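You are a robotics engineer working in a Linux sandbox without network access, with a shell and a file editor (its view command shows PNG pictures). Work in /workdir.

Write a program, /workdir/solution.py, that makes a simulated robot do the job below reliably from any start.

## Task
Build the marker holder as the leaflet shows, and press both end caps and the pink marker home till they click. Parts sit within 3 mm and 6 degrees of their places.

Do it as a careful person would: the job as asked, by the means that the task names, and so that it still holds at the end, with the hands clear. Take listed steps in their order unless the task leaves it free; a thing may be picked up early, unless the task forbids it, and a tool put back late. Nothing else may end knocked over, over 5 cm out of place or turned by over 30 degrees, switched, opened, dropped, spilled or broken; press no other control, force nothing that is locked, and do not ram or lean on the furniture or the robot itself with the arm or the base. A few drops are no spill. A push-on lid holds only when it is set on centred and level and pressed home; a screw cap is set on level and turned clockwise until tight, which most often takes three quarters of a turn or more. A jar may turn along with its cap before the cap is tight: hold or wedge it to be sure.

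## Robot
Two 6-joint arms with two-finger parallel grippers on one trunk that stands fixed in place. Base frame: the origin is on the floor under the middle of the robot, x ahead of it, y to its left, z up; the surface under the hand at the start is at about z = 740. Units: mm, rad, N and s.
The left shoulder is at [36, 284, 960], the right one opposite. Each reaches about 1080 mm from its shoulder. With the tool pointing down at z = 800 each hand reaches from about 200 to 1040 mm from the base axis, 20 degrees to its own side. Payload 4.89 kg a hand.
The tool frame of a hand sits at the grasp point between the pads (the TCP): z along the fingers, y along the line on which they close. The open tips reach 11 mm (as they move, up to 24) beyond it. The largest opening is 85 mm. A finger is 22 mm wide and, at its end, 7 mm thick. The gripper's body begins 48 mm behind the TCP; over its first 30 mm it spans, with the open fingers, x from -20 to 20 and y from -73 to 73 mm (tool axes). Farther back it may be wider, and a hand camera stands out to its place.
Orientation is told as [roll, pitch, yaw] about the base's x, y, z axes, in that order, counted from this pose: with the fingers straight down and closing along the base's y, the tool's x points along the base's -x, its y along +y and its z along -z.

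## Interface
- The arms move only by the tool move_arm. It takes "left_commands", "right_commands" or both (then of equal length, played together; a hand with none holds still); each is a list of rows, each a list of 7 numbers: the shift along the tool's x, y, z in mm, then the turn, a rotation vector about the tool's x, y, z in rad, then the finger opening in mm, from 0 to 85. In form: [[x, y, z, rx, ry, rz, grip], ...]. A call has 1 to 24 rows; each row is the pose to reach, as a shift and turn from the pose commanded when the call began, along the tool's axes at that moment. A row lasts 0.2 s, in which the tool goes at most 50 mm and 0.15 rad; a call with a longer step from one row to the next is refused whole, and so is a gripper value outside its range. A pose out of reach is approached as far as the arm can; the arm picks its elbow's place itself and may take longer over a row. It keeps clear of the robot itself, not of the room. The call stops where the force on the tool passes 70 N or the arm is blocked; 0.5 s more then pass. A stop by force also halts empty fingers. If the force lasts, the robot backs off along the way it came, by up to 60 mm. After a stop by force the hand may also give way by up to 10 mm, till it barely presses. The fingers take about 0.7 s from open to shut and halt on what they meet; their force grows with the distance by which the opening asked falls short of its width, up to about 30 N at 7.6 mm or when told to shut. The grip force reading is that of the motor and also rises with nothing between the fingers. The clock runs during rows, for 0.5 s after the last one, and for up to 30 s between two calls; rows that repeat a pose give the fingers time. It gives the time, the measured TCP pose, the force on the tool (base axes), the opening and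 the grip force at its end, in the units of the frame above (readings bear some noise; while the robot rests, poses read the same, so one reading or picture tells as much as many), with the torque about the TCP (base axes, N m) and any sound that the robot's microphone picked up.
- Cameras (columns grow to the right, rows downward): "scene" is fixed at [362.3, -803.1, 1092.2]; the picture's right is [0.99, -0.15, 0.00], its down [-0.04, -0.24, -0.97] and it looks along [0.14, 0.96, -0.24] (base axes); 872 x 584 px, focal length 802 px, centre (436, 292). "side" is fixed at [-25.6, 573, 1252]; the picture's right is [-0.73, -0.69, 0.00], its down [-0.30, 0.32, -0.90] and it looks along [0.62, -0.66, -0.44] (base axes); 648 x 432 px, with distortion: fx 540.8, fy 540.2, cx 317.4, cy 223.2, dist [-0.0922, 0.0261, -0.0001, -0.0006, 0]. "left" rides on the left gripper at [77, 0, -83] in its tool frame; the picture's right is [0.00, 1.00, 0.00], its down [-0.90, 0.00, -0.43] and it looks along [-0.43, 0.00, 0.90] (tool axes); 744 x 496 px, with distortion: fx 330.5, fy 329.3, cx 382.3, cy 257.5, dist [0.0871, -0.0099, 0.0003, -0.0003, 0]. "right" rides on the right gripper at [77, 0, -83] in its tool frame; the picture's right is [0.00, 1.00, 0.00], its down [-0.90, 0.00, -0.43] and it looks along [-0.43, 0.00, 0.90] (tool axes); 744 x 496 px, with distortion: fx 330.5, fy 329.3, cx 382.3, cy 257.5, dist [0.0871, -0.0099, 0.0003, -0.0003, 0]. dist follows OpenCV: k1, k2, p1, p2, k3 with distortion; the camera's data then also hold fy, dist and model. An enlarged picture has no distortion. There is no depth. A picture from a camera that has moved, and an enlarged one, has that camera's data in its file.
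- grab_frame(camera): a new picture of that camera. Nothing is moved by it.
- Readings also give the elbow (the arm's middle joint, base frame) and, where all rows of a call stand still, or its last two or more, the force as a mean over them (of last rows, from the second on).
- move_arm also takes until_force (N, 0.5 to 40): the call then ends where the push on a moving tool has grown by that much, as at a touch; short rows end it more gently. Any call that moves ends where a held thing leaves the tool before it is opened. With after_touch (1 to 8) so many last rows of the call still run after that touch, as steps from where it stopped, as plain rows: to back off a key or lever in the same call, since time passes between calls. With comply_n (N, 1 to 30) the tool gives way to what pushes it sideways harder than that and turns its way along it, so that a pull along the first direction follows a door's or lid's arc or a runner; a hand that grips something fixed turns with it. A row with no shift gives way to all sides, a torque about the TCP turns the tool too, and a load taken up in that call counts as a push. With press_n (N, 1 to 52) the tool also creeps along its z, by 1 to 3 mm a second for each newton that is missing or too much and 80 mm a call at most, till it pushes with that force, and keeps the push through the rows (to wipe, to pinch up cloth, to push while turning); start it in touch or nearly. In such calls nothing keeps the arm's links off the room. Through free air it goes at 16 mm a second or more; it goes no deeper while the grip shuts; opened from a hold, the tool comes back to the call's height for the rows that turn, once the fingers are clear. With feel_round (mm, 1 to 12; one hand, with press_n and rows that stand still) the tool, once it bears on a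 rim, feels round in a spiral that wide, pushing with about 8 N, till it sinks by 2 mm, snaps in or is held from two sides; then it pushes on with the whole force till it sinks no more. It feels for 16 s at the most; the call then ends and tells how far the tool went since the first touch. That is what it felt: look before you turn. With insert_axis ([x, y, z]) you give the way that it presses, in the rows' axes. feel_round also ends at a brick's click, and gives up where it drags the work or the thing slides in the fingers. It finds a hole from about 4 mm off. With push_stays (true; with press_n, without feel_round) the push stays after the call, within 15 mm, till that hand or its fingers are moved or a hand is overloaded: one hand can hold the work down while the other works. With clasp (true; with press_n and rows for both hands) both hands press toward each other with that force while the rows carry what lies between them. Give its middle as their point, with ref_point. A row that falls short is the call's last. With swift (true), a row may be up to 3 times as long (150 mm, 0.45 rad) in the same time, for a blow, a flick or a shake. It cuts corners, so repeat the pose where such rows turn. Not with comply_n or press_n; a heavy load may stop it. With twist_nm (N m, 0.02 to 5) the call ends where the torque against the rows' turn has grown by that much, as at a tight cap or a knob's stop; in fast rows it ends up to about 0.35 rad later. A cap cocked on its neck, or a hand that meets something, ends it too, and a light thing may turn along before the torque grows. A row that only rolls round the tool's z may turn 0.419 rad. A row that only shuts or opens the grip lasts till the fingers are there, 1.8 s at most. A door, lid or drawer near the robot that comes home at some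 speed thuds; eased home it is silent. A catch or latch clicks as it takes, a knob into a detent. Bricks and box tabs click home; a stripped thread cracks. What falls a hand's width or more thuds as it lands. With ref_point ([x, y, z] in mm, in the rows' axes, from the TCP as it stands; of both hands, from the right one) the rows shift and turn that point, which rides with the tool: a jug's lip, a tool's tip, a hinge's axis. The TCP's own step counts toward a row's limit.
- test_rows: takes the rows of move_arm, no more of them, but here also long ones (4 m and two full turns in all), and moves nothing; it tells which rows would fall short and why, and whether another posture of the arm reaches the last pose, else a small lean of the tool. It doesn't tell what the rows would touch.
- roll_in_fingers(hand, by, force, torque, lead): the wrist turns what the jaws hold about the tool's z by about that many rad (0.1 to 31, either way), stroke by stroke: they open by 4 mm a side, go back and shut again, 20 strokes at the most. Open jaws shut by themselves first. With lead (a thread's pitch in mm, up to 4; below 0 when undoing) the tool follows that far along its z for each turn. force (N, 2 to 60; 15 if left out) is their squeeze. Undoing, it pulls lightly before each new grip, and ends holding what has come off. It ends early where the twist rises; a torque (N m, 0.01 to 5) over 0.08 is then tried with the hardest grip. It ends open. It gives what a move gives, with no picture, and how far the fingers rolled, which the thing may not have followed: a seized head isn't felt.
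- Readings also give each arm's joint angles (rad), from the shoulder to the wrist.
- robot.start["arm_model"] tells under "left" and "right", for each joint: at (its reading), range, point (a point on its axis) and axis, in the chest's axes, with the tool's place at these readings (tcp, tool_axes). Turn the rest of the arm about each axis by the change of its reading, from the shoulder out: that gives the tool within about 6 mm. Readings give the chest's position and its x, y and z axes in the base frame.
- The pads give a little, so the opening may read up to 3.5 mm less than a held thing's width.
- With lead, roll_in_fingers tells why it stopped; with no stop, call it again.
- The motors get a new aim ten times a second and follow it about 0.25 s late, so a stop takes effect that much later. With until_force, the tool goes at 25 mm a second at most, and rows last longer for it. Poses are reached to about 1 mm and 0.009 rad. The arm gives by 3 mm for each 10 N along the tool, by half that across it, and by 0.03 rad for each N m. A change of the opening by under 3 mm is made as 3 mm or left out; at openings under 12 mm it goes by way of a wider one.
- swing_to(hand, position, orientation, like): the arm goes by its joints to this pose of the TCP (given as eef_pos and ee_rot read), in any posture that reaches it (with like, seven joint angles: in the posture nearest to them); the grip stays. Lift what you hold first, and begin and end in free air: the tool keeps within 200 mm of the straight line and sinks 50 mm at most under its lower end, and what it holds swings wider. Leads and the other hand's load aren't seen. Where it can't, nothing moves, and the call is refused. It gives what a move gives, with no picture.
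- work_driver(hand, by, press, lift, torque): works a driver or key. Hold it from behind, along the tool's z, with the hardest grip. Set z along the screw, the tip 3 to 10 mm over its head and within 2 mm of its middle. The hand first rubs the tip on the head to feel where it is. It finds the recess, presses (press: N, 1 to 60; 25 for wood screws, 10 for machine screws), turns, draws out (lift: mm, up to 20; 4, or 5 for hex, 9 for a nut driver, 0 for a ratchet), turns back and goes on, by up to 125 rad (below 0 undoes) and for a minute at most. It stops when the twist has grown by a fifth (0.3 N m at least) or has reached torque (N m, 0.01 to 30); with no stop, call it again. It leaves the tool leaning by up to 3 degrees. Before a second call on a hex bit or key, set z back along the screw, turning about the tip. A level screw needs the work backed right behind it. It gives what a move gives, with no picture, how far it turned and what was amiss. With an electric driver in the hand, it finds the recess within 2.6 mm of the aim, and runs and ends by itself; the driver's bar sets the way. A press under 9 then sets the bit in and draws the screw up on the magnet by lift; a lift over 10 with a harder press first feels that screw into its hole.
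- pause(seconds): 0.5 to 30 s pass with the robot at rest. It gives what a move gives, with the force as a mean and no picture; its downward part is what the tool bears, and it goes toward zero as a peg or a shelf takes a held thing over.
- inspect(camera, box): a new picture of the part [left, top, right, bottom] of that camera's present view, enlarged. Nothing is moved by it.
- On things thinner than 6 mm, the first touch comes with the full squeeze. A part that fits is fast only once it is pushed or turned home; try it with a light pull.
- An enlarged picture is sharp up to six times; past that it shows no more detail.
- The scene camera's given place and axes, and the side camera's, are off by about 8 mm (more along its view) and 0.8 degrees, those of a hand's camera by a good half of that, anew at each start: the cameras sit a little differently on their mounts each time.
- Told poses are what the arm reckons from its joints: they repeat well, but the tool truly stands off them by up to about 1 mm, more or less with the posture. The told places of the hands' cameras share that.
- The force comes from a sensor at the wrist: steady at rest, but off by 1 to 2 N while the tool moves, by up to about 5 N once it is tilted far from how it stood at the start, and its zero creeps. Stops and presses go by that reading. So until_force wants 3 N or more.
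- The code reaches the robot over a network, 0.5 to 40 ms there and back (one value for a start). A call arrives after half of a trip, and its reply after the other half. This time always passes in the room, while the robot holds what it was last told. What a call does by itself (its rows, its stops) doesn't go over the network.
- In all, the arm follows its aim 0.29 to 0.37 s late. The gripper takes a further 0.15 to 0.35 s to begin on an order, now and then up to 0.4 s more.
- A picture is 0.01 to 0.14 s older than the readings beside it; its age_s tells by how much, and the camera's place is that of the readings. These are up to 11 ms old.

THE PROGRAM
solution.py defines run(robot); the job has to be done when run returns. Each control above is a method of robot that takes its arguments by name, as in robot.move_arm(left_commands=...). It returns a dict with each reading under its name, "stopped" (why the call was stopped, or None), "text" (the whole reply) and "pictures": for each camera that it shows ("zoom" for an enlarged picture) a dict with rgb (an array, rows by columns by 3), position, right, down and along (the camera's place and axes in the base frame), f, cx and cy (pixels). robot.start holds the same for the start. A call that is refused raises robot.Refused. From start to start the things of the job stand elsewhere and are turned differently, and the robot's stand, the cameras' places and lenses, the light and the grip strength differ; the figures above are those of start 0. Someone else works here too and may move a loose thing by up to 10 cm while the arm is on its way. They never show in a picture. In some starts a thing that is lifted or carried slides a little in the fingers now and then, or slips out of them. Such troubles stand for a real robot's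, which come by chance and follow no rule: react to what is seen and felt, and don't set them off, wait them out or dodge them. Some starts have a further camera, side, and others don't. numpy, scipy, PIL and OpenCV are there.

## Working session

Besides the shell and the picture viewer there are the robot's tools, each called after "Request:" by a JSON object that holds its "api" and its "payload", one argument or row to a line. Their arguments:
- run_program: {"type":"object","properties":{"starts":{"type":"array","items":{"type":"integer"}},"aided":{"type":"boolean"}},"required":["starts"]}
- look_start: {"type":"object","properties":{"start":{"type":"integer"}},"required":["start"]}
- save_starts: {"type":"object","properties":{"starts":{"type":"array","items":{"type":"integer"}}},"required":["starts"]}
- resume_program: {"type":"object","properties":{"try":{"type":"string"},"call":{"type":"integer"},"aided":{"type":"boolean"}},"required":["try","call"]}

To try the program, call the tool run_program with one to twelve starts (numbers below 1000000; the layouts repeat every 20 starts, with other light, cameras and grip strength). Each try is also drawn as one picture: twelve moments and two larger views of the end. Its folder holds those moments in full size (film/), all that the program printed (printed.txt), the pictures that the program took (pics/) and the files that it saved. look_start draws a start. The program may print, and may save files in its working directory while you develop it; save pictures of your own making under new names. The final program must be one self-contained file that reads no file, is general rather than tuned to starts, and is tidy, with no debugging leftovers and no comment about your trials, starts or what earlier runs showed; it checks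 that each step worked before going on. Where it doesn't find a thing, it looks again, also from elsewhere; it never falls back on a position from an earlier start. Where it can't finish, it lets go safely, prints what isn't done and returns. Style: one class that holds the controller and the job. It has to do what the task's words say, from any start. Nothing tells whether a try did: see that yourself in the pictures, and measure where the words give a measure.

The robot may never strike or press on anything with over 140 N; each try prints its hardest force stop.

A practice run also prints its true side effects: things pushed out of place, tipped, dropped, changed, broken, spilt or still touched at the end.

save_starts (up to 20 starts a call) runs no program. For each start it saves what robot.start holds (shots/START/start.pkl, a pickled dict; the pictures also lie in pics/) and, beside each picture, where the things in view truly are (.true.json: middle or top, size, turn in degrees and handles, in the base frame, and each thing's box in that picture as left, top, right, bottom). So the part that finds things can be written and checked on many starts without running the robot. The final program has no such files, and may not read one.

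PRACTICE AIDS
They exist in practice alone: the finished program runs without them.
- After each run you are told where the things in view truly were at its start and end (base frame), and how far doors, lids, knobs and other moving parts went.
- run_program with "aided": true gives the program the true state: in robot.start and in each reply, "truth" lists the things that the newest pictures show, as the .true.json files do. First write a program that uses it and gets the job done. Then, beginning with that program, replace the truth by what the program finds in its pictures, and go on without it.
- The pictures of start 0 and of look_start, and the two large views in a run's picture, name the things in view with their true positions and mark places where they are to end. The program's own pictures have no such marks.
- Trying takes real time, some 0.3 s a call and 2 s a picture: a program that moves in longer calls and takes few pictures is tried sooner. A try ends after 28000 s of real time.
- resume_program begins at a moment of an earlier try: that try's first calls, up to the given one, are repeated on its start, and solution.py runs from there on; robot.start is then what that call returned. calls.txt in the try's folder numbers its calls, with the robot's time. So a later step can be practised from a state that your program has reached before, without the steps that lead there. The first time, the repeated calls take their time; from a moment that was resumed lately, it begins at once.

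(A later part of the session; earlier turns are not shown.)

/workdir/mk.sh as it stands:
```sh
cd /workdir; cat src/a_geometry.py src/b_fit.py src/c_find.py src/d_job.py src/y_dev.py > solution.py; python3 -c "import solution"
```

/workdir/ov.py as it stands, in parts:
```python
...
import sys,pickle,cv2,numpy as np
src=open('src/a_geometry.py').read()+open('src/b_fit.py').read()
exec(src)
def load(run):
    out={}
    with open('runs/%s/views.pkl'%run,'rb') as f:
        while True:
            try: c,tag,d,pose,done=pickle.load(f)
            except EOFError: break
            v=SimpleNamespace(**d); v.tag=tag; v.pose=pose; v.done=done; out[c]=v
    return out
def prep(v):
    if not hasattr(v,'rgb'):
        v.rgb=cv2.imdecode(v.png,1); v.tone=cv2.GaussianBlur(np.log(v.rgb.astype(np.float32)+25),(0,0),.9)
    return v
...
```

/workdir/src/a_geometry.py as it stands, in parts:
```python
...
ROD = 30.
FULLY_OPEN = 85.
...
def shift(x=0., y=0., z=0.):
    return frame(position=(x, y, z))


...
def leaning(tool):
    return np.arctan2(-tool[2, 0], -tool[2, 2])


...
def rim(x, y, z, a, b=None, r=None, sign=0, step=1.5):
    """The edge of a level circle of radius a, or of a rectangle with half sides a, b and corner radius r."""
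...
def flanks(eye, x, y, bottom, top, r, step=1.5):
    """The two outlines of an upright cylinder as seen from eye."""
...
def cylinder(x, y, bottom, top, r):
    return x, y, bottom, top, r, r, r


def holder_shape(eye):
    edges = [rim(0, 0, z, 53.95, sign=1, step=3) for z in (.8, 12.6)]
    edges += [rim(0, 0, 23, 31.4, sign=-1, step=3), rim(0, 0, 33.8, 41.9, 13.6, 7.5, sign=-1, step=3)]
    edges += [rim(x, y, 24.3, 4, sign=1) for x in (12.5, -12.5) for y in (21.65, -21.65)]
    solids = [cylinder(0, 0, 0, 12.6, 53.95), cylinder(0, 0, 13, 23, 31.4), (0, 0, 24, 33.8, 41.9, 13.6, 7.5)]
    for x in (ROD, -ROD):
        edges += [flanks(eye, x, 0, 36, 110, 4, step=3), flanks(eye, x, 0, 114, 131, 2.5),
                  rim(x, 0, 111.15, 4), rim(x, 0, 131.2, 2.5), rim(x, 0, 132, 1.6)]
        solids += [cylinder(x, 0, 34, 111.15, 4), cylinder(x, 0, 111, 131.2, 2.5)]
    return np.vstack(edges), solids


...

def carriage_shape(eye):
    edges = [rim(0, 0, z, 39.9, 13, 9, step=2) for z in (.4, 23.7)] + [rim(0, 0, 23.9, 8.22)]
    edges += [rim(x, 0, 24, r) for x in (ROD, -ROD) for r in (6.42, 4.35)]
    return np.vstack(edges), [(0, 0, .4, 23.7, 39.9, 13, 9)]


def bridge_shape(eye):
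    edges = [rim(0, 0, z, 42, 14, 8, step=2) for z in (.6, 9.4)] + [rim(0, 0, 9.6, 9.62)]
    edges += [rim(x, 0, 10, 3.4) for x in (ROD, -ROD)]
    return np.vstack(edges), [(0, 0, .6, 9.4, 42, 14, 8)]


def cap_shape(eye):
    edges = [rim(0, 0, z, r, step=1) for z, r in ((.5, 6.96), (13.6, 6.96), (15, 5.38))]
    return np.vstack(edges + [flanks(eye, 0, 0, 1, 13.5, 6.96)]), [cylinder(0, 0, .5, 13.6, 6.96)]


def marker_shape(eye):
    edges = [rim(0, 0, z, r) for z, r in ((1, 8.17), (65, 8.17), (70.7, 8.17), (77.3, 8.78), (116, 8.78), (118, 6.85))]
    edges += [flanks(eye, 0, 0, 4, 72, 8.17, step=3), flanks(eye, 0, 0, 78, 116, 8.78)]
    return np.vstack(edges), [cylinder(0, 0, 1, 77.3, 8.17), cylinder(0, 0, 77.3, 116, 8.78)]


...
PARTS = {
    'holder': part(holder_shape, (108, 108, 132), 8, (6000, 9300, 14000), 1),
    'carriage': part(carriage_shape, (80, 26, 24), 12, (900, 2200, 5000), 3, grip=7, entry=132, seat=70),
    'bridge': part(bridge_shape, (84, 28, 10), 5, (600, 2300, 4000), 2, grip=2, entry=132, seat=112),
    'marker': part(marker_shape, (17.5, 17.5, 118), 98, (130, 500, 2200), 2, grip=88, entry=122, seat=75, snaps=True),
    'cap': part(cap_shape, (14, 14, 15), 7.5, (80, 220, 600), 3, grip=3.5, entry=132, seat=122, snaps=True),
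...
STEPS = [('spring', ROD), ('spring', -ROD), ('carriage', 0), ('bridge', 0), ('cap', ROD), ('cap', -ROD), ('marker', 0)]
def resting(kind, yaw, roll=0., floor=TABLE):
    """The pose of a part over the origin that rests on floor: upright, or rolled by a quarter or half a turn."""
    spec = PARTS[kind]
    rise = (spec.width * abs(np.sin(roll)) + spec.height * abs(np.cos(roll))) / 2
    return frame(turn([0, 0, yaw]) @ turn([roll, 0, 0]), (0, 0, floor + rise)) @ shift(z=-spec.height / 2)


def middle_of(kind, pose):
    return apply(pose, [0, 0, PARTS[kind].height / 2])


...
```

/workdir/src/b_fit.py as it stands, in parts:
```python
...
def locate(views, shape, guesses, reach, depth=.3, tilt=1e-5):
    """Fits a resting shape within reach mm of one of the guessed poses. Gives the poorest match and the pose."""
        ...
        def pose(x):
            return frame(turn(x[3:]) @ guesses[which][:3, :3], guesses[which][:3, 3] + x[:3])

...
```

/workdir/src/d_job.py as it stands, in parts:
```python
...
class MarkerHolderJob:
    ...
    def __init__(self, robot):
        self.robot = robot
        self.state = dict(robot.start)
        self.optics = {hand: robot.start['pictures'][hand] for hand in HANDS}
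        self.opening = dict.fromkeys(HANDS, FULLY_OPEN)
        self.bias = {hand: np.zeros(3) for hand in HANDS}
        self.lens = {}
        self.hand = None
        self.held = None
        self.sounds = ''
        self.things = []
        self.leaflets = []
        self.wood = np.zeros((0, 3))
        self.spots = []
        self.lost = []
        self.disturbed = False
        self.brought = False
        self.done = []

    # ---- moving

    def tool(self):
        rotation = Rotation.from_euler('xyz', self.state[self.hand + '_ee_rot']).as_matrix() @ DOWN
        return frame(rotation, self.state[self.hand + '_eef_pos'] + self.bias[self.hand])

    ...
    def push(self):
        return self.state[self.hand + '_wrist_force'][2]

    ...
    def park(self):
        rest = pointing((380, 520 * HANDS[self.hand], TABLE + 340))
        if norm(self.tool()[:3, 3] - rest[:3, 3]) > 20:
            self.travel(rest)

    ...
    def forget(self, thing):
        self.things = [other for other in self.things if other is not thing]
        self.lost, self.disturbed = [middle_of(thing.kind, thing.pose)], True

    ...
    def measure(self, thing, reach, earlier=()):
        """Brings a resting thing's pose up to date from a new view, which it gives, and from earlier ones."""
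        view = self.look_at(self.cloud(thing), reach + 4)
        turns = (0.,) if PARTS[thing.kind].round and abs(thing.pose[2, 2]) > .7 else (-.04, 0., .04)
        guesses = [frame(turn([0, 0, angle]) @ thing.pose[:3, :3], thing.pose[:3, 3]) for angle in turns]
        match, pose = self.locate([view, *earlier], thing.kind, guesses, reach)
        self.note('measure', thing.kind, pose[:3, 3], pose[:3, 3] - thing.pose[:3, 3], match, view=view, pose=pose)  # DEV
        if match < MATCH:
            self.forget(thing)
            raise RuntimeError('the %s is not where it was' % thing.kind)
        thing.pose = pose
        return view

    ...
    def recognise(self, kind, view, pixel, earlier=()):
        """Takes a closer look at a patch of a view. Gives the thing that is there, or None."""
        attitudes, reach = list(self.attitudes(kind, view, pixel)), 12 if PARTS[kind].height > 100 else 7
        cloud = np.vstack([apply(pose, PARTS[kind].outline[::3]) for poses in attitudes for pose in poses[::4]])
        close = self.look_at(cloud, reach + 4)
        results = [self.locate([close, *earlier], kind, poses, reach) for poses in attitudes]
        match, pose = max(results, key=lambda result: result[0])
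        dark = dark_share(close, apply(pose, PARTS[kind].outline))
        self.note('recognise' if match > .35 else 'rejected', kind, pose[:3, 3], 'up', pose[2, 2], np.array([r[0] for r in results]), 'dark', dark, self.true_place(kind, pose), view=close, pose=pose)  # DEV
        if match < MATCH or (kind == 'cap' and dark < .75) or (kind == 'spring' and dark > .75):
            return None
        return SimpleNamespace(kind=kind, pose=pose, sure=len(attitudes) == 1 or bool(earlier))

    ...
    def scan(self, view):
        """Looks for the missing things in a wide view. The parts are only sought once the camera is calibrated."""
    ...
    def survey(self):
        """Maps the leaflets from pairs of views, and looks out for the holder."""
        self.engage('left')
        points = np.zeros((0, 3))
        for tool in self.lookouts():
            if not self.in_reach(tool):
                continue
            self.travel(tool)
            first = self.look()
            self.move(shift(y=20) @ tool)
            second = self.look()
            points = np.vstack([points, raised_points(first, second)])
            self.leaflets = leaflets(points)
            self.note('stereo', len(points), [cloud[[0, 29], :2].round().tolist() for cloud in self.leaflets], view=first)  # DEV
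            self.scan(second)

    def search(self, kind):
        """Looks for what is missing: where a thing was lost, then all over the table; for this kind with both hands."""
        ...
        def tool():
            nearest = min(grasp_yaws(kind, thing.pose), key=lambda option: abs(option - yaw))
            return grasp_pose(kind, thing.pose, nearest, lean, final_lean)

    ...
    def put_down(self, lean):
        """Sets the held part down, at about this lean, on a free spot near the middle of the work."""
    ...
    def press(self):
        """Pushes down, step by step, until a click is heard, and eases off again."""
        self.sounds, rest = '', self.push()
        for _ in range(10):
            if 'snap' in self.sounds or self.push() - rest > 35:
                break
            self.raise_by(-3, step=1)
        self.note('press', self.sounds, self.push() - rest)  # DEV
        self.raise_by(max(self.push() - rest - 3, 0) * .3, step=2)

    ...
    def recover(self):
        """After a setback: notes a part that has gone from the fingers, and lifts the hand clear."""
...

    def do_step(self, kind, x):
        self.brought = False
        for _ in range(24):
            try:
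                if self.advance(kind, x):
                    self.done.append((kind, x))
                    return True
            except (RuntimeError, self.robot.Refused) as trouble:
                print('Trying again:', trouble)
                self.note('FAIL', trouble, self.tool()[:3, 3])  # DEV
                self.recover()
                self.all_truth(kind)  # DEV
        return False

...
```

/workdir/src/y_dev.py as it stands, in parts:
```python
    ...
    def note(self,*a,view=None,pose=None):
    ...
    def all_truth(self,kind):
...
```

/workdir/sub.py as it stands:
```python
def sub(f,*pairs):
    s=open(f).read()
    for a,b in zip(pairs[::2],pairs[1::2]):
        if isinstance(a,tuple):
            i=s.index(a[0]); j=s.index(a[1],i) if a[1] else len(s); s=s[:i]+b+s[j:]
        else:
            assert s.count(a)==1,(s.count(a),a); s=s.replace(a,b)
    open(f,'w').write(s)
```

View /tmp/o.png

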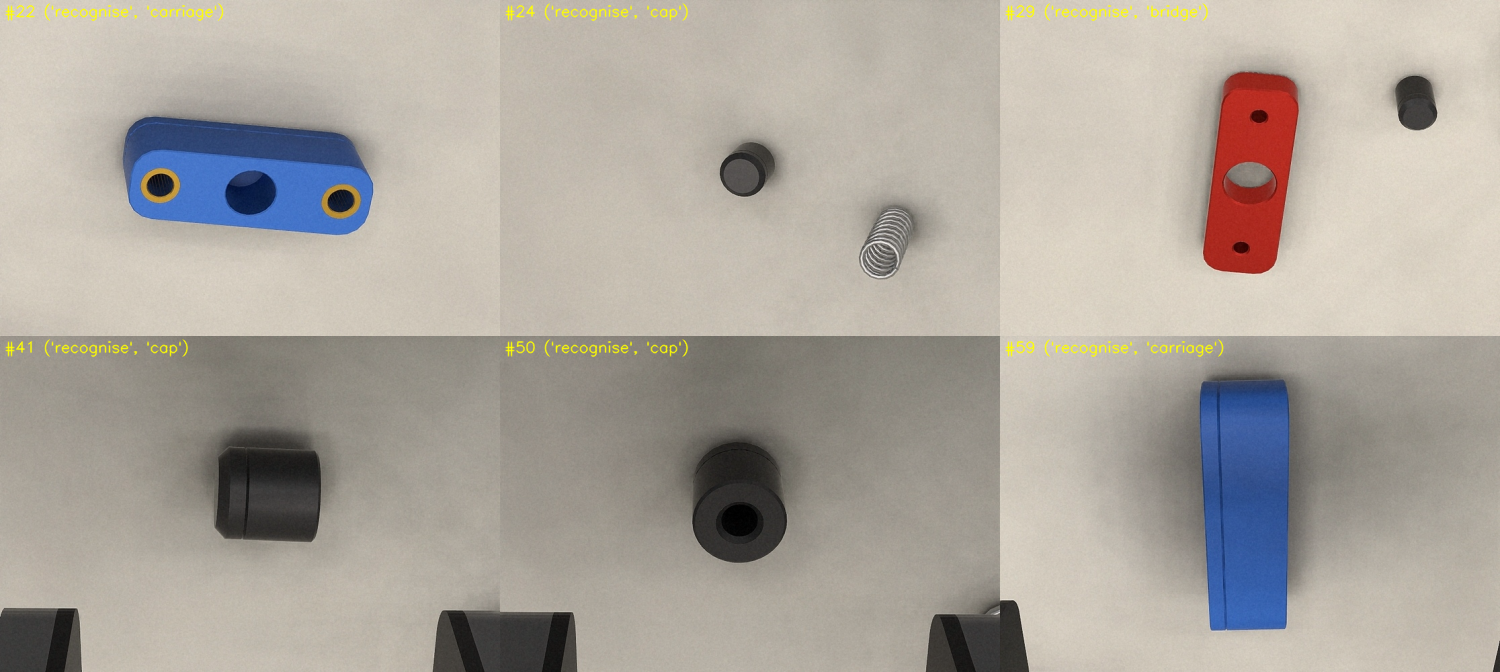

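```bash
cd /workdir; python3 - <<'E'
from sub import sub
sub('src/a_geometry.py',
'''    edges += [rim(x, 0, 24, r) for x in (ROD, -ROD) for r in (6.42, 4.35)]
''','''    edges += [rim(x, 0, z, r) for x in (ROD, -ROD) for r in (6.42, 4.35) for z in (0, 24)]
    edges += [rim(0, 0, z, 39.9, 13, 9, step=2) for z in (4.7, 5.4) if side_on(eye)]
''',
'''for z, r in ((.5, 6.96), (13.6, 6.96), (15, 5.38))]
''','''for z, r in ((0, 3.5), (.5, 6.96), (13.6, 6.96), (15, 5.38))]
    edges += [rim(0, 0, z, 6.96, step=1) for z in (10.6, 11.1) if side_on(eye)]
''',
'''def holder_shape(eye):''','''def side_on(eye):
    """Whether an eye looks squarely enough at a part's side to see the fine groove there."""
    return abs(eye[2]) < .7 * norm(eye[:2])


def holder_shape(eye):''')
E
cat > t4.py <<'E'
import sys; sys.argv=['x']
exec(open('ov.py').read().split("if __name__")[0])
V=load('014_start0')
for kind,ids in (('cap',(24,30,41,42,43,50,51)),('carriage',(22,59,60,61,68,69))):
  for i in ids:
    v=prep(V[i]); m=middle_of(kind,v.pose); out=[]
    spec=PARTS[kind]
    for roll in (0,np.pi/2,np.pi):
        yaws=np.arange(0,2*np.pi,5/max(spec.length,spec.height)) if roll==np.pi/2 else [0.] if spec.round else np.arange(-np.pi/2,np.pi/2,5/spec.length)
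        P=[shift(m[0],m[1])@resting(kind,y,roll) for y in yaws]
        if roll==np.pi/2:
            d=v.pose[:3,2] if abs(v.pose[2,2])<.5 else np.array([1,0,0])
            for s in (1,-1):
                out.append(locate([v],spec.shape,[p for p in P if s*p[:3,2]@d>0],5)[0])
        else: out.append(locate([v],spec.shape,P,5)[0])
    print(kind,i,round(v.pose[2,2]),np.round(out,2))
E
python3 t4.py
```

```text
cap 24 1 [0.96 0.36 0.35 0.72]
cap 30 1 [0.82 0.55 0.62 0.75]
cap 41 0 [0.47 0.76 0.53 0.36]
cap 42 0 [0.31 0.79 0.6  0.39]
cap 43 0 [0.41 0.94 0.55 0.39]
cap 50 -1 [0.65 0.43 0.45 0.88]
cap 51 -1 [0.55 0.48 0.41 0.88]
carriage 22 1 [1.   0.17 0.21 1.  ]
carriage 59 0 [0.21 0.53 0.5  0.24]
carriage 60 0 [0.21 0.62 0.93 0.23]
carriage 61 0 [0.2  0.69 0.95 0.22]
carriage 68 -1 [0.88 0.17 0.22 0.99]
carriage 69 -1 [0.86 0.19 0.22 0.97]
```

```bash
cd /workdir; python3 - <<'E'
from sub import sub
sub('src/a_geometry.py',
('def side_on(eye):','def holder_shape'),'''def elevation(eye, z):
    """The slope at which an eye looks down on the level z of a part; its faces and fine grooves show only at some."""
    return (eye[2] - z) / max(norm(eye[:2]), 1)


''',
('def carriage_shape','def bridge_shape'),'''def carriage_shape(eye):
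    slope = elevation(eye, 12)
    edges = [rim(0, 0, z, 39.9, 13, 9, step=2) for z in (.4, 23.7) + (4.7, 5.4) * int(abs(slope) < .7)]
    edges += [rim(x, 0, 24 * (slope > 0), r) for x in (ROD, -ROD) for r in (6.42, 4.35) if abs(slope) > .25]
    return np.vstack(edges + [rim(0, 0, 23.9, 8.22)] * int(slope > .25)), [(0, 0, .4, 23.7, 39.9, 13, 9)]


''',
('def cap_shape','def marker_shape'),'''def cap_shape(eye):
    slope = elevation(eye, 7)
    edges = [rim(0, 0, z, 6.96, step=1) for z in (.5, 13.6) + (10.6, 11.1) * int(abs(slope) < .7)]
    edges += [rim(0, 0, 15, 5.38, step=1), flanks(eye, 0, 0, 1, 13.5, 6.96)]
    return np.vstack(edges + [rim(0, 0, 0, 3.5, step=1)] * int(slope < -.25)), [cylinder(0, 0, .5, 13.6, 6.96)]


''')
sub('src/d_job.py',
"match, pose = max(results, key=lambda result: result[0])\n        dark","match, pose = max(results, key=lambda result: result[0] + .025 * result[1][2, 2])\n        dark")
E
python3 t4.py
```

```text
cap 24 1 [0.96 0.35 0.31 0.72]
cap 30 1 [0.82 0.55 0.62 0.75]
cap 41 0 [0.47 0.77 0.47 0.36]
cap 42 0 [0.31 0.79 0.59 0.39]
cap 43 0 [0.41 0.94 0.55 0.39]
cap 50 -1 [0.65 0.45 0.45 0.88]
cap 51 -1 [0.55 0.48 0.41 0.88]
carriage 22 1 [1.   0.17 0.21 1.  ]
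carriage 59 0 [0.21 0.32 0.56 0.24]
carriage 60 0 [0.21 0.62 0.93 0.23]
carriage 61 0 [0.2  0.69 0.95 0.22]
carriage 68 -1 [0.88 0.17 0.22 0.99]
carriage 69 -1 [0.86 0.17 0.22 0.97]
```

```bash
cd /workdir; python3 - <<'E'
from sub import sub
sub('src/d_job.py',
"        self.sounds, rest = '', self.push()\n","        rest = self.push()\n",
"        self.brought = False\n        self.done = []\n","        self.brought = False\n        self.troubled = False\n        self.done = []\n",
('    def do_step(self',None),'''    def attempt(self, action, *arguments):
        """Gives the result of an action, or None after a setback."""
        try:
            if self.troubled:
                self.recover()
                self.troubled = False
            return action(*arguments)
        except (RuntimeError, self.robot.Refused) as trouble:
            print('Setback:', trouble)
            self.note('FAIL', trouble, self.tool()[:3, 3])  # DEV
            self.troubled = True
            return None

    def withdraw(self):
        """Sets down whatever is still held and takes the hand away from the work."""
        if self.held is not None:
            self.put_down(leaning(self.tool()))
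        self.opening[self.hand] = FULLY_OPEN
        self.park()
        return True

    def run(self):
        if any(self.attempt(self.survey) for _ in range(3)):
            for step in STEPS:
                self.brought = False
                if not any(self.attempt(self.advance, *step) for _ in range(24)):
                    break
                self.done.append(step)
        any(self.attempt(self.withdraw) for _ in range(3))
        left = [kind for kind, _ in STEPS[len(self.done):]]
        print('Not fitted: ' + ', '.join(left) if left else 'The marker holder is built.')
        self.note('END', len(self.done))  # DEV
''',
"            self.scan(second)\n","            self.scan(second)\n        return True\n",
"            self.forget(thing)\n        if self.held is None and self.opening","            self.forget(thing)\n            self.all_truth(thing.kind)  # DEV\n        if self.held is None and self.opening")
E
sh mk.sh; cat > sm.py <<'E'
"""python3 sm.py PREFIX : compact summary of the runs' logs"""
import sys,glob,re
for d in sorted(glob.glob('runs/%s_*'%sys.argv[1]),key=lambda d:int(d.split('start')[1])):
    try: L=open(d+'/log.txt').read().splitlines()
    except FileNotFoundError: print(d,'no log'); continue
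    def last(l): return [float(x) for x in re.findall(r'\[([^\]]*)\]',l)[-1].split()]
    meas=[float(l.split()[-2]) for l in L if ' measure ' in l]
    sits=[last(l)[0] for l in L if ' sits ' in l]
    print('==',d[5:],L[-1][:40],'| hands',''.join(l.split()[3][0] for l in L if ' plan ' in l),'| low measure',sorted(meas)[:3],'| sits',sits)
    for l in L:
        if re.search(r'FAIL|truth|rearrange|put down| lower -?\d',l) or (' press ' in l and 'snap' not in l): print('   ',l[:200])
        elif ' recognise ' in l:
            m=re.search(r'TRUE-mine \[([^\]]*)\]',l); best=max(float(x) for x in re.findall(r'\[([^\]]*)\]',l)[1].split())
            good=m and max(abs(float(x)) for x in m.group(1).split())<9
            if 'TRUE' in l and (best<.6 if good else best>=.42): print('   ',l[:170])
E
```

```text
(no output)
```

Request:
{"api": "run_program", "payload": {
  "starts": [105,107,108,109,110,111],
  "aided": true
}}

```text
start 105: the program ran to its end; ended at 449 s after 445 calls; force stops 0; side effects: none; picture: runs/015_start105/film.png
truly, at the start (base frame, mm): holder base middle [368.0, -216.0, 806.0], turned 39.0 degrees; coil spring middle [320.0, 180.0, 758.0], turned 171.0 degrees; coil spring middle [475.0, 38.0, 758.0], turned -68.0 degrees; blue carriage middle [471.0, 110.0, 752.0], turned -13.0 degrees; red bridge middle [342.0, 22.0, 745.0], turned 63.0 degrees; end cap middle [351.0, -67.0, 747.0], turned -156.0 degrees; end cap middle [473.0, -260.0, 747.0], turned -21.0 degrees; pink marker middle [408.0, 188.0, 808.0], turned -95.0 degrees; holder leaflet middle [695.0, 99.0, 873.0], turned -93.0 degrees; brown mailer left lid wing middle [493.0, -436.0, 741.0], turned to 0.0 degrees (shut 90.0, open 0.0); brown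 mailer lid middle [493.0, -530.0, 741.0], turned to -0.0 degrees (shut 90.0, open 0.0); brown mailer left back ear middle [417.0, -432.0, 741.0], turned to 0.0 degrees (shut 90.0, open 0.0); brown mailer back wall middle [419.0, -530.0, 741.0], turned to -0.0 degrees (shut 90.0, open 0.0); brown mailer tuck flap middle [564.0, -530.0, 741.0], turned to -0.0 degrees (shut 90.0, open 0.0); sensor amplifier middle [498.0, -335.0, 748.0], turned -10.0 degrees; brown mailer left outer wall middle [344.0, -420.0, 741.0], turned to -0.0 degrees (shut 90.0, open 0.0)
truly, at the end (base frame, mm): holder base middle [368.0, -216.0, 806.0], turned 39.0 degrees; coil spring middle [345.0, -235.0, 792.0], turned 178.0 degrees; coil spring middle [392.0, -197.0, 792.0], turned -75.0 degrees; blue carriage middle [369.0, -216.0, 822.0], turned 39.0 degrees; red bridge middle [368.0, -216.0, 857.0], turned 39.0 degrees; end cap middle [345.0, -235.0, 870.0], turned -156.0 degrees; end cap middle [392.0, -197.0, 870.0], turned -35.0 degrees; pink marker middle [369.0, -216.0, 874.0], turned -95.0 degrees; pinion middle [348.0, 560.0, 755.0], turned -90.0 degrees; brown mailer middle [344.0, -530.0, 741.0], turned -90.0 degrees; brown mailer back wall middle [419.0, -530.0, 741.0], turned to -0.0 degrees (shut 90.0, open 0.0); scrap tray middle [468.0, 500.0, 754.0], turned -90.0 degrees; brown mailer left back ear middle [417.0, -432.0, 741.0], turned to 0.0 degrees (shut 90.0, open 0.0); brown mailer left outer wall middle [344.0, -420.0, 741.0], turned to -0.0 degrees (shut 90.0, open 0.0); brown mailer front wall middle [270.0, -530.0, 741.0], turned to 0.0 degrees (shut 90.0, open 0.0); brown mailer lid middle [493.0, -530.0, 741.0], turned to -0.0 degrees (shut 90.0, open 0.0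)
truly, parts that move: brown mailer left lid wing turns from 90 (shut) to 0 (open) degrees: 0 at the start, 0 to 0 on the way, 0 at the end; brown mailer lid turns from 90 (shut) to 0 (open) degrees: -0 at the start, -0 to -0 on the way, -0 at the end; brown mailer left back ear turns from 90 (shut) to 0 (open) degrees: 0 at the start, 0 to 0 on the way, 0 at the end; brown mailer back wall turns from 90 (shut) to 0 (open) degrees: -0 at the start, -0 to -0 on the way, -0 at the end; brown mailer tuck flap turns from 90 (shut) to 0 (open) degrees: -0 at the start, -0 to -0 on the way, -0 at the end; brown mailer left outer wall turns from 90 (shut) to 0 (open) degrees: -0 at the start, -0 to -0 on the way, -0 at the end; brown mailer front wall turns from 90 (shut) to 0 (open) degrees: 0 at the start, 0 to 0 on the way, 0 at the end; brown mailer right back ear turns from 90 (shut) to 0 (open) degrees: 0 at the start, 0 to 0 on the way, 0 at the end
Setback: the carriage has slipped out of the fingers
Setback: the cap is not where it was
The marker holder is built.

start 107: the program ran to its end; ended at 335 s after 328 calls; force stops 0; side effects: none; picture: runs/015_start107/film.png
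truly, at the start (base frame, mm): holder base middle [431.0, -119.0, 806.0], turned -124.0 degrees; coil spring middle [643.0, 3.0, 758.0], turned -147.0 degrees; coil spring middle [394.0, 227.0, 758.0], turned -36.0 degrees; blue carriage middle [480.0, 20.0, 752.0], turned -24.0 degrees; red bridge middle [476.0, -258.0, 745.0], turned -70.0 degrees; end cap middle [534.0, -91.0, 747.0], turned -56.0 degrees; end cap middle [661.0, -146.0, 747.0], turned 71.0 degrees; pink marker middle [583.0, 135.0, 808.0], turned -116.0 degrees; sensor amplifier middle [598.0, -435.0, 748.0], turned -10.0 degrees; peg board middle [604.0, 179.0, 757.0], turned -116.0 degrees; brown mailer left lid wing middle [593.0, -536.0, 741.0], turned to 0.0 degrees (shut 90.0, open 0.0); mailer leaflet middle [847.0, -630.0, 873.0], turned -90.0 degrees; brown mailer left back ear middle [517.0, -532.0, 741.0], turned to 0.0 degrees (shut 90.0, open 0.0); brown mailer left inner wall middle [444.0, -458.0, 741.0], turned to -0.0 degrees (shut 90.0, open 0.0); holder leaflet middle [833.0, -4.0, 873.0], turned -96.0 degrees; brown mailer tuck flap middle [664.0, -630.0, 741.0], turned to -0.0 degrees (shut 90.0, open 0.0)
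truly, at the end (base frame, mm): holder base middle [431.0, -119.0, 806.0], turned -124.0 degrees; coil spring middle [449.0, -94.0, 792.0], turned -127.0 degrees; coil spring middle [415.0, -144.0, 792.0], turned -21.0 degrees; blue carriage middle [431.0, -119.0, 822.0], turned 56.0 degrees; red bridge middle [431.0, -119.0, 857.0], turned 56.0 degrees; end cap middle [448.0, -94.0, 870.0], turned -27.0 degrees; end cap middle [415.0, -144.0, 870.0], turned 71.0 degrees; pink marker middle [431.0, -119.0, 874.0], turned -116.0 degrees; brown mailer left front ear middle [371.0, -532.0, 741.0], turned to -0.0 degrees (shut 90.0, open 0.0); pinion middle [448.0, 460.0, 755.0], turned -90.0 degrees; brown mailer left outer wall middle [444.0, -520.0, 741.0], turned to -0.0 degrees (shut 90.0, open 0.0); brown mailer left wall top middle [444.0, -489.0, 741.0], turned to -0.0 degrees (shut 90.0, open 0.0); brown mailer left inner wall middle [444.0, -458.0, 741.0], turned to -0.0 degrees (shut 90.0, open 0.0); brown mailer front wall middle [370.0, -630.0, 741.0], turned to 0.0 degrees (shut 90.0, open 0.0); brown mailer middle [444.0, -630.0, 741.0], turned -90.0 degrees; brown mailer left back ear middle [517.0, -532.0, 741.0], turned to 0.0 degrees (shut 90.0, open 0.0)
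truly, parts that move: brown mailer left lid wing turns from 90 (shut) to 0 (open) degrees: 0 at the start, 0 to 0 on the way, 0 at the end; brown mailer left back ear turns from 90 (shut) to 0 (open) degrees: 0 at the start, 0 to 0 on the way, 0 at the end; brown mailer left inner wall turns from 90 (shut) to 0 (open) degrees: -0 at the start, -0 to -0 on the way, -0 at the end; brown mailer tuck flap turns from 90 (shut) to 0 (open) degrees: -0 at the start, -0 to -0 on the way, -0 at the end; brown mailer left front ear turns from 90 (shut) to 0 (open) degrees: -0 at the start, -0 to -0 on the way, -0 at the end; brown mailer left outer wall turns from 90 (shut) to 0 (open) degrees: -0 at the start, -0 to -0 on the way, -0 at the end; brown mailer left wall top turns from 90 (shut) to 0 (open) degrees: -0 at the start, -0 to -0 on the way, -0 at the end; brown mailer front wall turns from 90 (shut) to 0 (open) degrees: 0 at the start, 0 to 0 on the way, 0 at the end
The marker holder is built.

start 108: the program ran to its end; ended at 812 s after 738 calls; force stops 0; side effects: none; picture: runs/015_start108/film.png
truly, at the start (base frame, mm): holder base middle [540.0, -129.0, 806.0], turned -72.0 degrees; coil spring middle [489.0, 4.0, 758.0], turned -119.0 degrees; coil spring middle [392.0, 216.0, 758.0], turned -8.0 degrees; blue carriage middle [291.0, 152.0, 752.0], turned 85.0 degrees; red bridge middle [373.0, -79.0, 745.0], turned 52.0 degrees; end cap middle [458.0, -33.0, 747.0], turned 48.0 degrees; end cap middle [367.0, -311.0, 747.0], turned 154.0 degrees; pink marker middle [573.0, 86.0, 808.0], turned -100.0 degrees; peg board middle [582.0, 134.0, 757.0], turned -100.0 degrees; holder leaflet middle [764.0, 37.0, 873.0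], turned -99.0 degrees; sensor amplifier middle [548.0, -435.0, 748.0], turned -10.0 degrees; brown mailer left inner wall middle [394.0, -458.0, 741.0], turned to -0.0 degrees (shut 90.0, open 0.0); brown mailer left wall top middle [394.0, -489.0, 741.0], turned to -0.0 degrees (shut 90.0, open 0.0); brown mailer left back ear middle [467.0, -532.0, 741.0], turned to 0.0 degrees (shut 90.0, open 0.0); brown mailer left lid wing middle [543.0, -536.0, 741.0], turned to 0.0 degrees (shut 90.0, open 0.0); scrap tray middle [518.0, 400.0, 754.0], turned -90.0 degrees
truly, at the end (base frame, mm): holder base middle [540.0, -129.0, 806.0], turned -72.0 degrees; coil spring middle [549.0, -158.0, 792.0], turned -142.0 degrees; coil spring middle [531.0, -101.0, 792.0], turned -29.0 degrees; blue carriage middle [540.0, -129.0, 822.0], turned -72.0 degrees; red bridge middle [540.0, -129.0, 857.0], turned -72.0 degrees; end cap middle [549.0, -158.0, 870.0], turned 48.0 degrees; end cap middle [530.0, -101.0, 870.0], turned 153.0 degrees; pink marker middle [573.0, 86.0, 808.0], turned -100.0 degrees; pinion middle [398.0, 460.0, 755.0], turned -90.0 degrees; brown mailer left outer wall middle [394.0, -520.0, 741.0], turned to -0.0 degrees (shut 90.0, open 0.0); brown mailer left wall top middle [394.0, -489.0, 741.0], turned to -0.0 degrees (shut 90.0, open 0.0); brown mailer left front ear middle [321.0, -532.0, 741.0], turned to -0.0 degrees (shut 90.0, open 0.0); brown mailer left inner wall middle [394.0, -458.0, 741.0], turned to -0.0 degrees (shut 90.0, open 0.0); brown mailer left back ear middle [467.0, -532.0, 741.0], turned to 0.0 degrees (shut 90.0, open 0.0); gripper body middle [487.0, 600.0, 770.0], turned -90.0 degrees; brown mailer middle [394.0, -630.0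, 741.0], turned -90.0 degrees
truly, parts that move: brown mailer left inner wall turns from 90 (shut) to 0 (open) degrees: -0 at the start, -0 to -0 on the way, -0 at the end; brown mailer left wall top turns from 90 (shut) to 0 (open) degrees: -0 at the start, -0 to -0 on the way, -0 at the end; brown mailer left back ear turns from 90 (shut) to 0 (open) degrees: 0 at the start, 0 to 0 on the way, 0 at the end; brown mailer left lid wing turns from 90 (shut) to 0 (open) degrees: 0 at the start, 0 to 0 on the way, 0 at the end; brown mailer left outer wall turns from 90 (shut) to 0 (open) degrees: -0 at the start, -0 to -0 on the way, -0 at the end; brown mailer left front ear turns from 90 (shut) to 0 (open) degrees: -0 at the start, -0 to -0 on the way, -0 at the end; brown mailer front wall turns from 90 (shut) to 0 (open) degrees: 0 at the start, 0 to 0 on the way, 0 at the end; brown mailer back wall turns from 90 (shut) to 0 (open) degrees: -0 at the start, -0 to -0 on the way, -0 at the end
Setback: the cap is not where it was
Setback: the cap is not where it was
Setback: the marker is not where it was
Setback: the marker is not where it was
Setback: the marker is not where it was
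Setback: the marker is not where it was
Setback: the marker is not where it was
Setback: the marker is not where it was
Setback: the marker is not where it was
Setback: the marker is not where it was
Setback: the marker is not where it was
Setback: the marker is not where it was
Setback: the marker is not where it was
Setback: the marker is not where it was
Setback: the marker is not where it was
Setback: the marker is not where it was
Setback: the marker is not where it was
Setback: the marker is not where it was
Setback: the marker is not where it was
Setback: the marker is not where it was
Setback: the marker is not where it was
Setback: the marker is not where it was
Setback: the marker is not where it was
Setback: the marker is not where it was
Setback: the marker is not where it was
Setback: the marker is not where it was
Not fitted: marker

start 109: the program ran to its end; ended at 336 s after 330 calls; force stops 0; side effects: none; picture: runs/015_start109/film.png
truly, at the start (base frame, mm): holder base middle [482.0, 90.0, 806.0], turned 95.0 degrees; coil spring middle [365.0, 289.0, 758.0], turned -124.0 degrees; coil spring middle [470.0, 193.0, 758.0], turned -166.0 degrees; blue carriage middle [324.0, 220.0, 752.0], turned 157.0 degrees; red bridge middle [332.0, -168.0, 745.0], turned -119.0 degrees; end cap middle [296.0, 135.0, 747.0], turned -178.0 degrees; end cap middle [258.0, 3.0, 747.0], turned -108.0 degrees; pink marker middle [502.0, 256.0, 808.0], turned -76.0 degrees; holder leaflet middle [717.0, 47.0, 873.0], turned -109.0 degrees; peg board middle [490.0, 303.0, 757.0], turned -76.0 degrees; sensor amplifier middle [498.0, -285.0, 748.0], turned -10.0 degrees; mailer leaflet middle [747.0, -480.0, 873.0], turned -90.0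 degrees; brown mailer left lid wing middle [493.0, -386.0, 741.0], turned to 0.0 degrees (shut 90.0, open 0.0); scrap tray middle [468.0, 550.0, 754.0], turned -90.0 degrees; brown mailer left back ear middle [417.0, -382.0, 741.0], turned to 0.0 degrees (shut 90.0, open 0.0); brown mailer tuck flap middle [564.0, -480.0, 741.0], turned to -0.0 degrees (shut 90.0, open 0.0)
truly, at the end (base frame, mm): holder base middle [482.0, 90.0, 806.0], turned 95.0 degrees; coil spring middle [479.0, 121.0, 792.0], turned -147.0 degrees; coil spring middle [485.0, 60.0, 792.0], turned -136.0 degrees; blue carriage middle [482.0, 90.0, 822.0], turned 95.0 degrees; red bridge middle [482.0, 91.0, 857.0], turned 95.0 degrees; end cap middle [485.0, 61.0, 870.0], turned -179.0 degrees; end cap middle [479.0, 120.0, 870.0], turned -108.0 degrees; pink marker middle [482.0, 90.0, 874.0], turned -76.0 degrees; pinion middle [348.0, 610.0, 755.0], turned -90.0 degrees; brown mailer middle [344.0, -480.0, 741.0], turned -90.0 degrees; brown mailer back wall middle [419.0, -480.0, 741.0], turned to -0.0 degrees (shut 90.0, open 0.0); scrap tray middle [468.0, 550.0, 754.0], turned -90.0 degrees; brown mailer right back ear middle [417.0, -578.0, 741.0], turned to 0.0 degrees (shut 90.0, open 0.0); brown mailer right outer wall middle [344.0, -590.0, 741.0], turned to -0.0 degrees (shut 90.0, open 0.0); brown mailer right wall top middle [344.0, -621.0, 741.0], turned to -0.0 degrees (shut 90.0, open 0.0); brown mailer front wall middle [269.0, -480.0, 741.0], turned to 0.0 degrees (shut 90.0, open 0.0)
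truly, parts that move: brown mailer left lid wing turns from 90 (shut) to 0 (open) degrees: 0 at the start, 0 to 0 on the way, 0 at the end; brown mailer left back ear turns from 90 (shut) to 0 (open) degrees: 0 at the start, 0 to 0 on the way, 0 at the end; brown mailer tuck flap turns from 90 (shut) to 0 (open) degrees: -0 at the start, -0 to -0 on the way, -0 at the end; brown mailer back wall turns from 90 (shut) to 0 (open) degrees: -0 at the start, -0 to -0 on the way, -0 at the end; brown mailer right back ear turns from 90 (shut) to 0 (open) degrees: 0 at the start, 0 to 0 on the way, 0 at the end; brown mailer right outer wall turns from 90 (shut) to 0 (open) degrees: -0 at the start, -0 to -0 on the way, -0 at the end; brown mailer front wall turns from 90 (shut) to 0 (open) degrees: 0 at the start, 0 to 0 on the way, 0 at the end; brown mailer lid turns from 90 (shut) to 0 (open) degrees: -0 at the start, -0 to -0 on the way, -0 at the end
The marker holder is built.

start 110: the program ran to its end; ended at 851 s after 821 calls; force stops 0; side effects: none; picture: runs/015_start110/film.png
truly, at the start (base frame, mm): holder base middle [395.0, -7.0, 806.0], turned -5.0 degrees; coil spring middle [497.0, 147.0, 758.0], turned 104.0 degrees; coil spring middle [482.0, 72.0, 758.0], turned 89.0 degrees; blue carriage middle [573.0, 94.0, 752.0], turned -111.0 degrees; red bridge middle [419.0, -194.0, 745.0], turned 177.0 degrees; end cap middle [528.0, -30.0, 747.0], turned 59.0 degrees; end cap middle [598.0, -161.0, 747.0], turned 65.0 degrees; pink marker middle [515.0, 220.0, 808.0], turned -90.0 degrees; sensor amplifier middle [598.0, -335.0, 748.0], turned -10.0 degrees; brown mailer left lid wing middle [593.0, -436.0, 741.0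], turned to 0.0 degrees (shut 90.0, open 0.0); brown mailer left back ear middle [517.0, -432.0, 741.0], turned to 0.0 degrees (shut 90.0, open 0.0); brown mailer left inner wall middle [444.0, -358.0, 741.0], turned to -0.0 degrees (shut 90.0, open 0.0); peg board middle [515.0, 269.0, 757.0], turned -90.0 degrees; brown mailer left wall top middle [444.0, -389.0, 741.0], turned to -0.0 degrees (shut 90.0, open 0.0); brown mailer left outer wall middle [444.0, -420.0, 741.0], turned to -0.0 degrees (shut 90.0, open 0.0); brown mailer lid middle [593.0, -530.0, 741.0], turned to -0.0 degrees (shut 90.0, open 0.0)
truly, at the end (base frame, mm): holder base middle [395.0, -7.0, 806.0], turned -5.0 degrees; coil spring middle [366.0, -5.0, 792.0], turned 70.0 degrees; coil spring middle [425.0, -10.0, 792.0], turned 73.0 degrees; blue carriage middle [396.0, -7.0, 822.0], turned 175.0 degrees; red bridge middle [395.0, -7.0, 857.0], turned 175.0 degrees; end cap middle [425.0, -10.0, 870.0], turned 30.0 degrees; end cap middle [561.0, 36.0, 747.0], turned 2.0 degrees; pink marker middle [515.0, 220.0, 808.0], turned -90.0 degrees; brown mailer front wall middle [370.0, -530.0, 741.0], turned to 0.0 degrees (shut 90.0, open 0.0); pinion middle [448.0, 560.0, 755.0], turned -90.0 degrees; brown mailer middle [444.0, -530.0, 741.0], turned -90.0 degrees; brown mailer left front ear middle [371.0, -432.0, 741.0], turned to -0.0 degrees (shut 90.0, open 0.0); brown mailer right front ear middle [371.0, -628.0, 741.0], turned to -0.0 degrees (shut 90.0, open 0.0); brown mailer left outer wall middle [444.0, -420.0, 741.0], turned to -0.0 degrees (shut 90.0, open 0.0); brown mailer right outer wall middle [444.0, -640.0, 741.0], turned to -0.0 degrees (shut 90.0, open 0.0);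 brown mailer back wall middle [519.0, -530.0, 741.0], turned to -0.0 degrees (shut 90.0, open 0.0)
truly, parts that move: brown mailer left lid wing turns from 90 (shut) to 0 (open) degrees: 0 at the start, 0 to 0 on the way, 0 at the end; brown mailer left back ear turns from 90 (shut) to 0 (open) degrees: 0 at the start, 0 to 0 on the way, 0 at the end; brown mailer left inner wall turns from 90 (shut) to 0 (open) degrees: -0 at the start, -0 to -0 on the way, -0 at the end; brown mailer left wall top turns from 90 (shut) to 0 (open) degrees: -0 at the start, -0 to -0 on the way, -0 at the end; brown mailer left outer wall turns from 90 (shut) to 0 (open) degrees: -0 at the start, -0 to -0 on the way, -0 at the end; brown mailer lid turns from 90 (shut) to 0 (open) degrees: -0 at the start, -0 to -0 on the way, -0 at the end; brown mailer front wall turns from 90 (shut) to 0 (open) degrees: 0 at the start, 0 to 0 on the way, 0 at the end; brown mailer left front ear turns from 90 (shut) to 0 (open) degrees: -0 at the start, -0 to -0 on the way, -0 at the end
Setback: the cap does not go on
Setback: the cap does not go on
Setback: the cap is not where it was
Setback: the cap is not where it was
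Setback: the cap is not where it was
Setback: the cap is not where it was
Setback: the cap is not where it was
Setback: the cap is not where it was
Setback: the cap is not where it was
Setback: the cap is not where it was
Setback: the cap is not where it was
Setback: the cap is not where it was
Setback: the cap is not where it was
Setback: the cap is not where it was
Setback: the cap is not where it was
Setback: the cap is not where it was
Setback: the cap is not where it was
Setback: the cap is not where it was
Setback: the cap is not where it was
Setback: the cap is not where it was
Setback: the cap is not where it was
Setback: the cap is not where it was
Not fitted: cap, marker

start 111: the program ran to its end; ended at 320 s after 321 calls; force stops 0; side effects: none; picture: runs/015_start111/film.png
truly, at the start (base frame, mm): holder base middle [310.0, 30.0, 806.0], turned 128.0 degrees; coil spring middle [282.0, 138.0, 758.0], turned -10.0 degrees; coil spring middle [296.0, 185.0, 758.0], turned -88.0 degrees; blue carriage middle [625.0, 270.0, 752.0], turned -29.0 degrees; red bridge middle [446.0, -164.0, 745.0], turned -53.0 degrees; end cap middle [490.0, -50.0, 747.0], turned 92.0 degrees; end cap middle [355.0, -151.0, 747.0], turned 15.0 degrees; pink marker middle [471.0, 155.0, 808.0], turned -84.0 degrees; peg board middle [466.0, 204.0, 757.0], turned -84.0 degrees; sensor amplifier middle [498.0, -385.0, 748.0], turned -10.0 degrees; holder leaflet middle [726.0, -28.0, 873.0], turned -81.0 degrees; brown mailer left inner wall middle [344.0, -408.0, 741.0], turned to -0.0 degrees (shut 90.0, open 0.0); brown mailer left lid wing middle [493.0, -486.0, 741.0], turned to 0.0 degrees (shut 90.0, open 0.0); brown mailer left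 wall top middle [344.0, -439.0, 741.0], turned to -0.0 degrees (shut 90.0, open 0.0); brown mailer left back ear middle [417.0, -482.0, 741.0], turned to 0.0 degrees (shut 90.0, open 0.0); scrap tray middle [468.0, 450.0, 754.0], turned -90.0 degrees
truly, at the end (base frame, mm): holder base middle [310.0, 30.0, 806.0], turned 128.0 degrees; coil spring middle [328.0, 6.0, 792.0], turned -77.0 degrees; coil spring middle [292.0, 53.0, 792.0], turned -100.0 degrees; blue carriage middle [310.0, 30.0, 822.0], turned -52.0 degrees; red bridge middle [310.0, 30.0, 857.0], turned -52.0 degrees; end cap middle [291.0, 53.0, 870.0], turned 91.0 degrees; end cap middle [328.0, 6.0, 870.0], turned 15.0 degrees; pink marker middle [310.0, 30.0, 874.0], turned -84.0 degrees; pinion middle [348.0, 510.0, 755.0], turned -90.0 degrees; brown mailer left back ear middle [417.0, -482.0, 741.0], turned to 0.0 degrees (shut 90.0, open 0.0); brown mailer left outer wall middle [344.0, -470.0, 741.0], turned to -0.0 degrees (shut 90.0, open 0.0); brown mailer middle [344.0, -580.0, 741.0], turned -90.0 degrees; brown mailer back wall middle [419.0, -580.0, 741.0], turned to -0.0 degrees (shut 90.0, open 0.0); brown mailer left wall top middle [344.0, -439.0, 741.0], turned to -0.0 degrees (shut 90.0, open 0.0); scrap tray middle [468.0, 450.0, 754.0], turned -90.0 degrees; gripper body middle [437.0, 650.0, 770.0], turned -90.0 degrees
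truly, parts that move: brown mailer left inner wall turns from 90 (shut) to 0 (open) degrees: -0 at the start, -0 to -0 on the way, -0 at the end; brown mailer left lid wing turns from 90 (shut) to 0 (open) degrees: 0 at the start, 0 to 0 on the way, 0 at the end; brown mailer left wall top turns from 90 (shut) to 0 (open) degrees: -0 at the start, -0 to -0 on the way, -0 at the end; brown mailer left back ear turns from 90 (shut) to 0 (open) degrees: 0 at the start, 0 to 0 on the way, 0 at the end; brown mailer left outer wall turns from 90 (shut) to 0 (open) degrees: -0 at the start, -0 to -0 on the way, -0 at the end; brown mailer back wall turns from 90 (shut) to 0 (open) degrees: -0 at the start, -0 to -0 on the way, -0 at the end; brown mailer left front ear turns from 90 (shut) to 0 (open) degrees: -0 at the start, -0 to -0 on the way, -0 at the end
The marker holder is built.
```

```bash
cd /workdir; python3 sm.py 015 | awk '/^==/{n=0} n++<14' | cut -c1-230
```

```text
== 015_start105 449 END 7  | hands llllllrrr | low measure [0.4, 0.46, 0.49] | sits [0.89, 0.92, 0.96, 0.99, 0.86, 0.86, 0.81]
    7 recognise holder [370.69 -213.38 731.6] up 1.0 [0.53] dark 0.53 TRUE-mine [-3. -3. 8.] tilt 0 #3
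    58 recognise spring [319.96 182.76 740.] up 1.0 [0.45] dark 0.31 TRUE-mine [0. -3. 0.] tilt 0 #26
    63 recognise spring [318.96 178.85 740.] up 1.0 [0.57] dark 0.15 TRUE-mine [1. 1. 0.] tilt 0 #31
    132 lower 0 114.14 [-0.4, 0.1, 0.7] 
    146 lower 1.2 46.14 [-3.3, -0.7, 0.9] 
    164 FAIL the carriage has slipped out of the fingers [470.96 110.69 811.22] 
    167  truth {('holder base', (369.0, -216.0, 806.0)): (39.0, 0), ('blue carriage', (459.0, 83.0, 753.0)): (-3.0, 90)} 
    181 rearrange carriage left 1.53 0.66 -0.91 0.46 
    206 put down carriage [480.04 39.59 740.02] [-0. -0. 1.] [0.07 -0.38 -0.31] 
    354 FAIL the cap is not where it was [350.76 -67.6 767.85] 
== 015_start107 335 END 7  | hands lllllll | low measure [0.48, 0.49, 0.61] | sits [0.89, 0.91, 0.97, 0.99, 0.89, 0.88, 0.78]
== 015_start108 812 END 6  | hands llllllrr | low measure [0.23, 0.31, 0.53] | sits [0.9, 0.84, 0.95, 0.95, 0.83, 0.8]
    14 recognise holder [537.16 -129.45 740.78] up 1.0 [0.56] dark 0.38 TRUE-mine [3. 0. -1.] tilt 0 #6
    226 FAIL the cap is not where it was [458.69 -35.34 812.39] 
    305 FAIL the cap is not where it was [367.67 -310.37 812.15] 
    350 FAIL the marker is not where it was [533.52 84.69 943.51] 
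    360 recognise marker [574.04 86.17 748.98] up 1.0 [0.55 0.22 0.38 0.18] dark 0.06 TRUE-mine [-1. -0. 0.] tilt 0 #104
    369 FAIL the marker is not where it was [532.91 86.9 944.32] 
    380 recognise marker [573.89 86.23 748.99] up 1.0 [0.55 0.21 0.36 0.2] dark 0.06 TRUE-mine [-1. -0. 0.] tilt 0 #107
    388 FAIL the marker is not where it was [532.37 86.37 944.68] 
    398 recognise marker [573.84 86.04 748.98] up 1.0 [0.55 0.21 0.35 0.17] dark 0.06 TRUE-mine [-1. -0. 0.] tilt 0 #110
    407 FAIL the marker is not where it was [532.85 86.35 943.84] 
    417 recognise marker [573.84 86.01 748.98] up 1.0 [0.54 0.19 0.37 0.18] dark 0.06 TRUE-mine [-1. -0. 0.] tilt 0 #113
    426 FAIL the marker is not where it was [532.31 86.47 943.98] 
    436 recognise marker [573.95 85.89 748.98] up 1.0 [0.53 0.22 0.42 0.17] dark 0.06 TRUE-mine [-1. 0. 0.] tilt 0 #116
== 015_start109 336 END 7  | hands lllllll | low measure [0.53, 0.53, 0.53] | sits [0.84, 0.76, 0.95, 0.96, 0.85, 0.88, 0.77]
== 015_start110 851 END 5  | hands llllll | low measure [0.17, 0.2, 0.21] | sits [0.86, 0.85, 0.95, 0.96, 0.89, 0.05]
    7 recognise holder [394.1 -12.2 733.18] up 1.0 [0.49] dark 0.44 TRUE-mine [1. 5. 7.] tilt 0 #3
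    58 recognise cap [490.11 68.02 740.01] up 1.0 [0.58] dark 0.2 TRUE-mine [38. -98. -1.] tilt 0 #25
    58 recognise cap [505.94 145.7 740.] up 1.0 [0.59] dark 0.21 TRUE-mine [22. -176. -0.] tilt 0 #26
    270 lower 0 128.26 [-0.2, 0.1, 1.1] 
    275 lower 1.2 128.16 [-0.2, 0.3, 1.1] 
    279 lower -1.2 128.26 [0.2, 0.3, 0.2] 
    284 lower 2.4 128.16 [0.5, 0.3, 0.7] 
    289 lower -2.4 128.26 [0.0, -0.1, 0.6] 
    289 FAIL the cap does not go on [366.98 -5.41 894.8] 
    306 lower 0 127.85 [0.0, 0.0, 0.9] 
    312 lower 1.2 127.85 [-0.1, 0.1, 0.9] 
    316 lower -1.2 127.85 [0.3, 0.2, 0.7] 
    320 lower 2.4 127.85 [0.4, 0.1, 0.6] 
== 015_start111 320 END 7  | hands lllllll | low measure [0.45, 0.47, 0.54] | sits [0.88, 0.96, 0.97, 0.99, 0.91, 0.93, 0.83]
```

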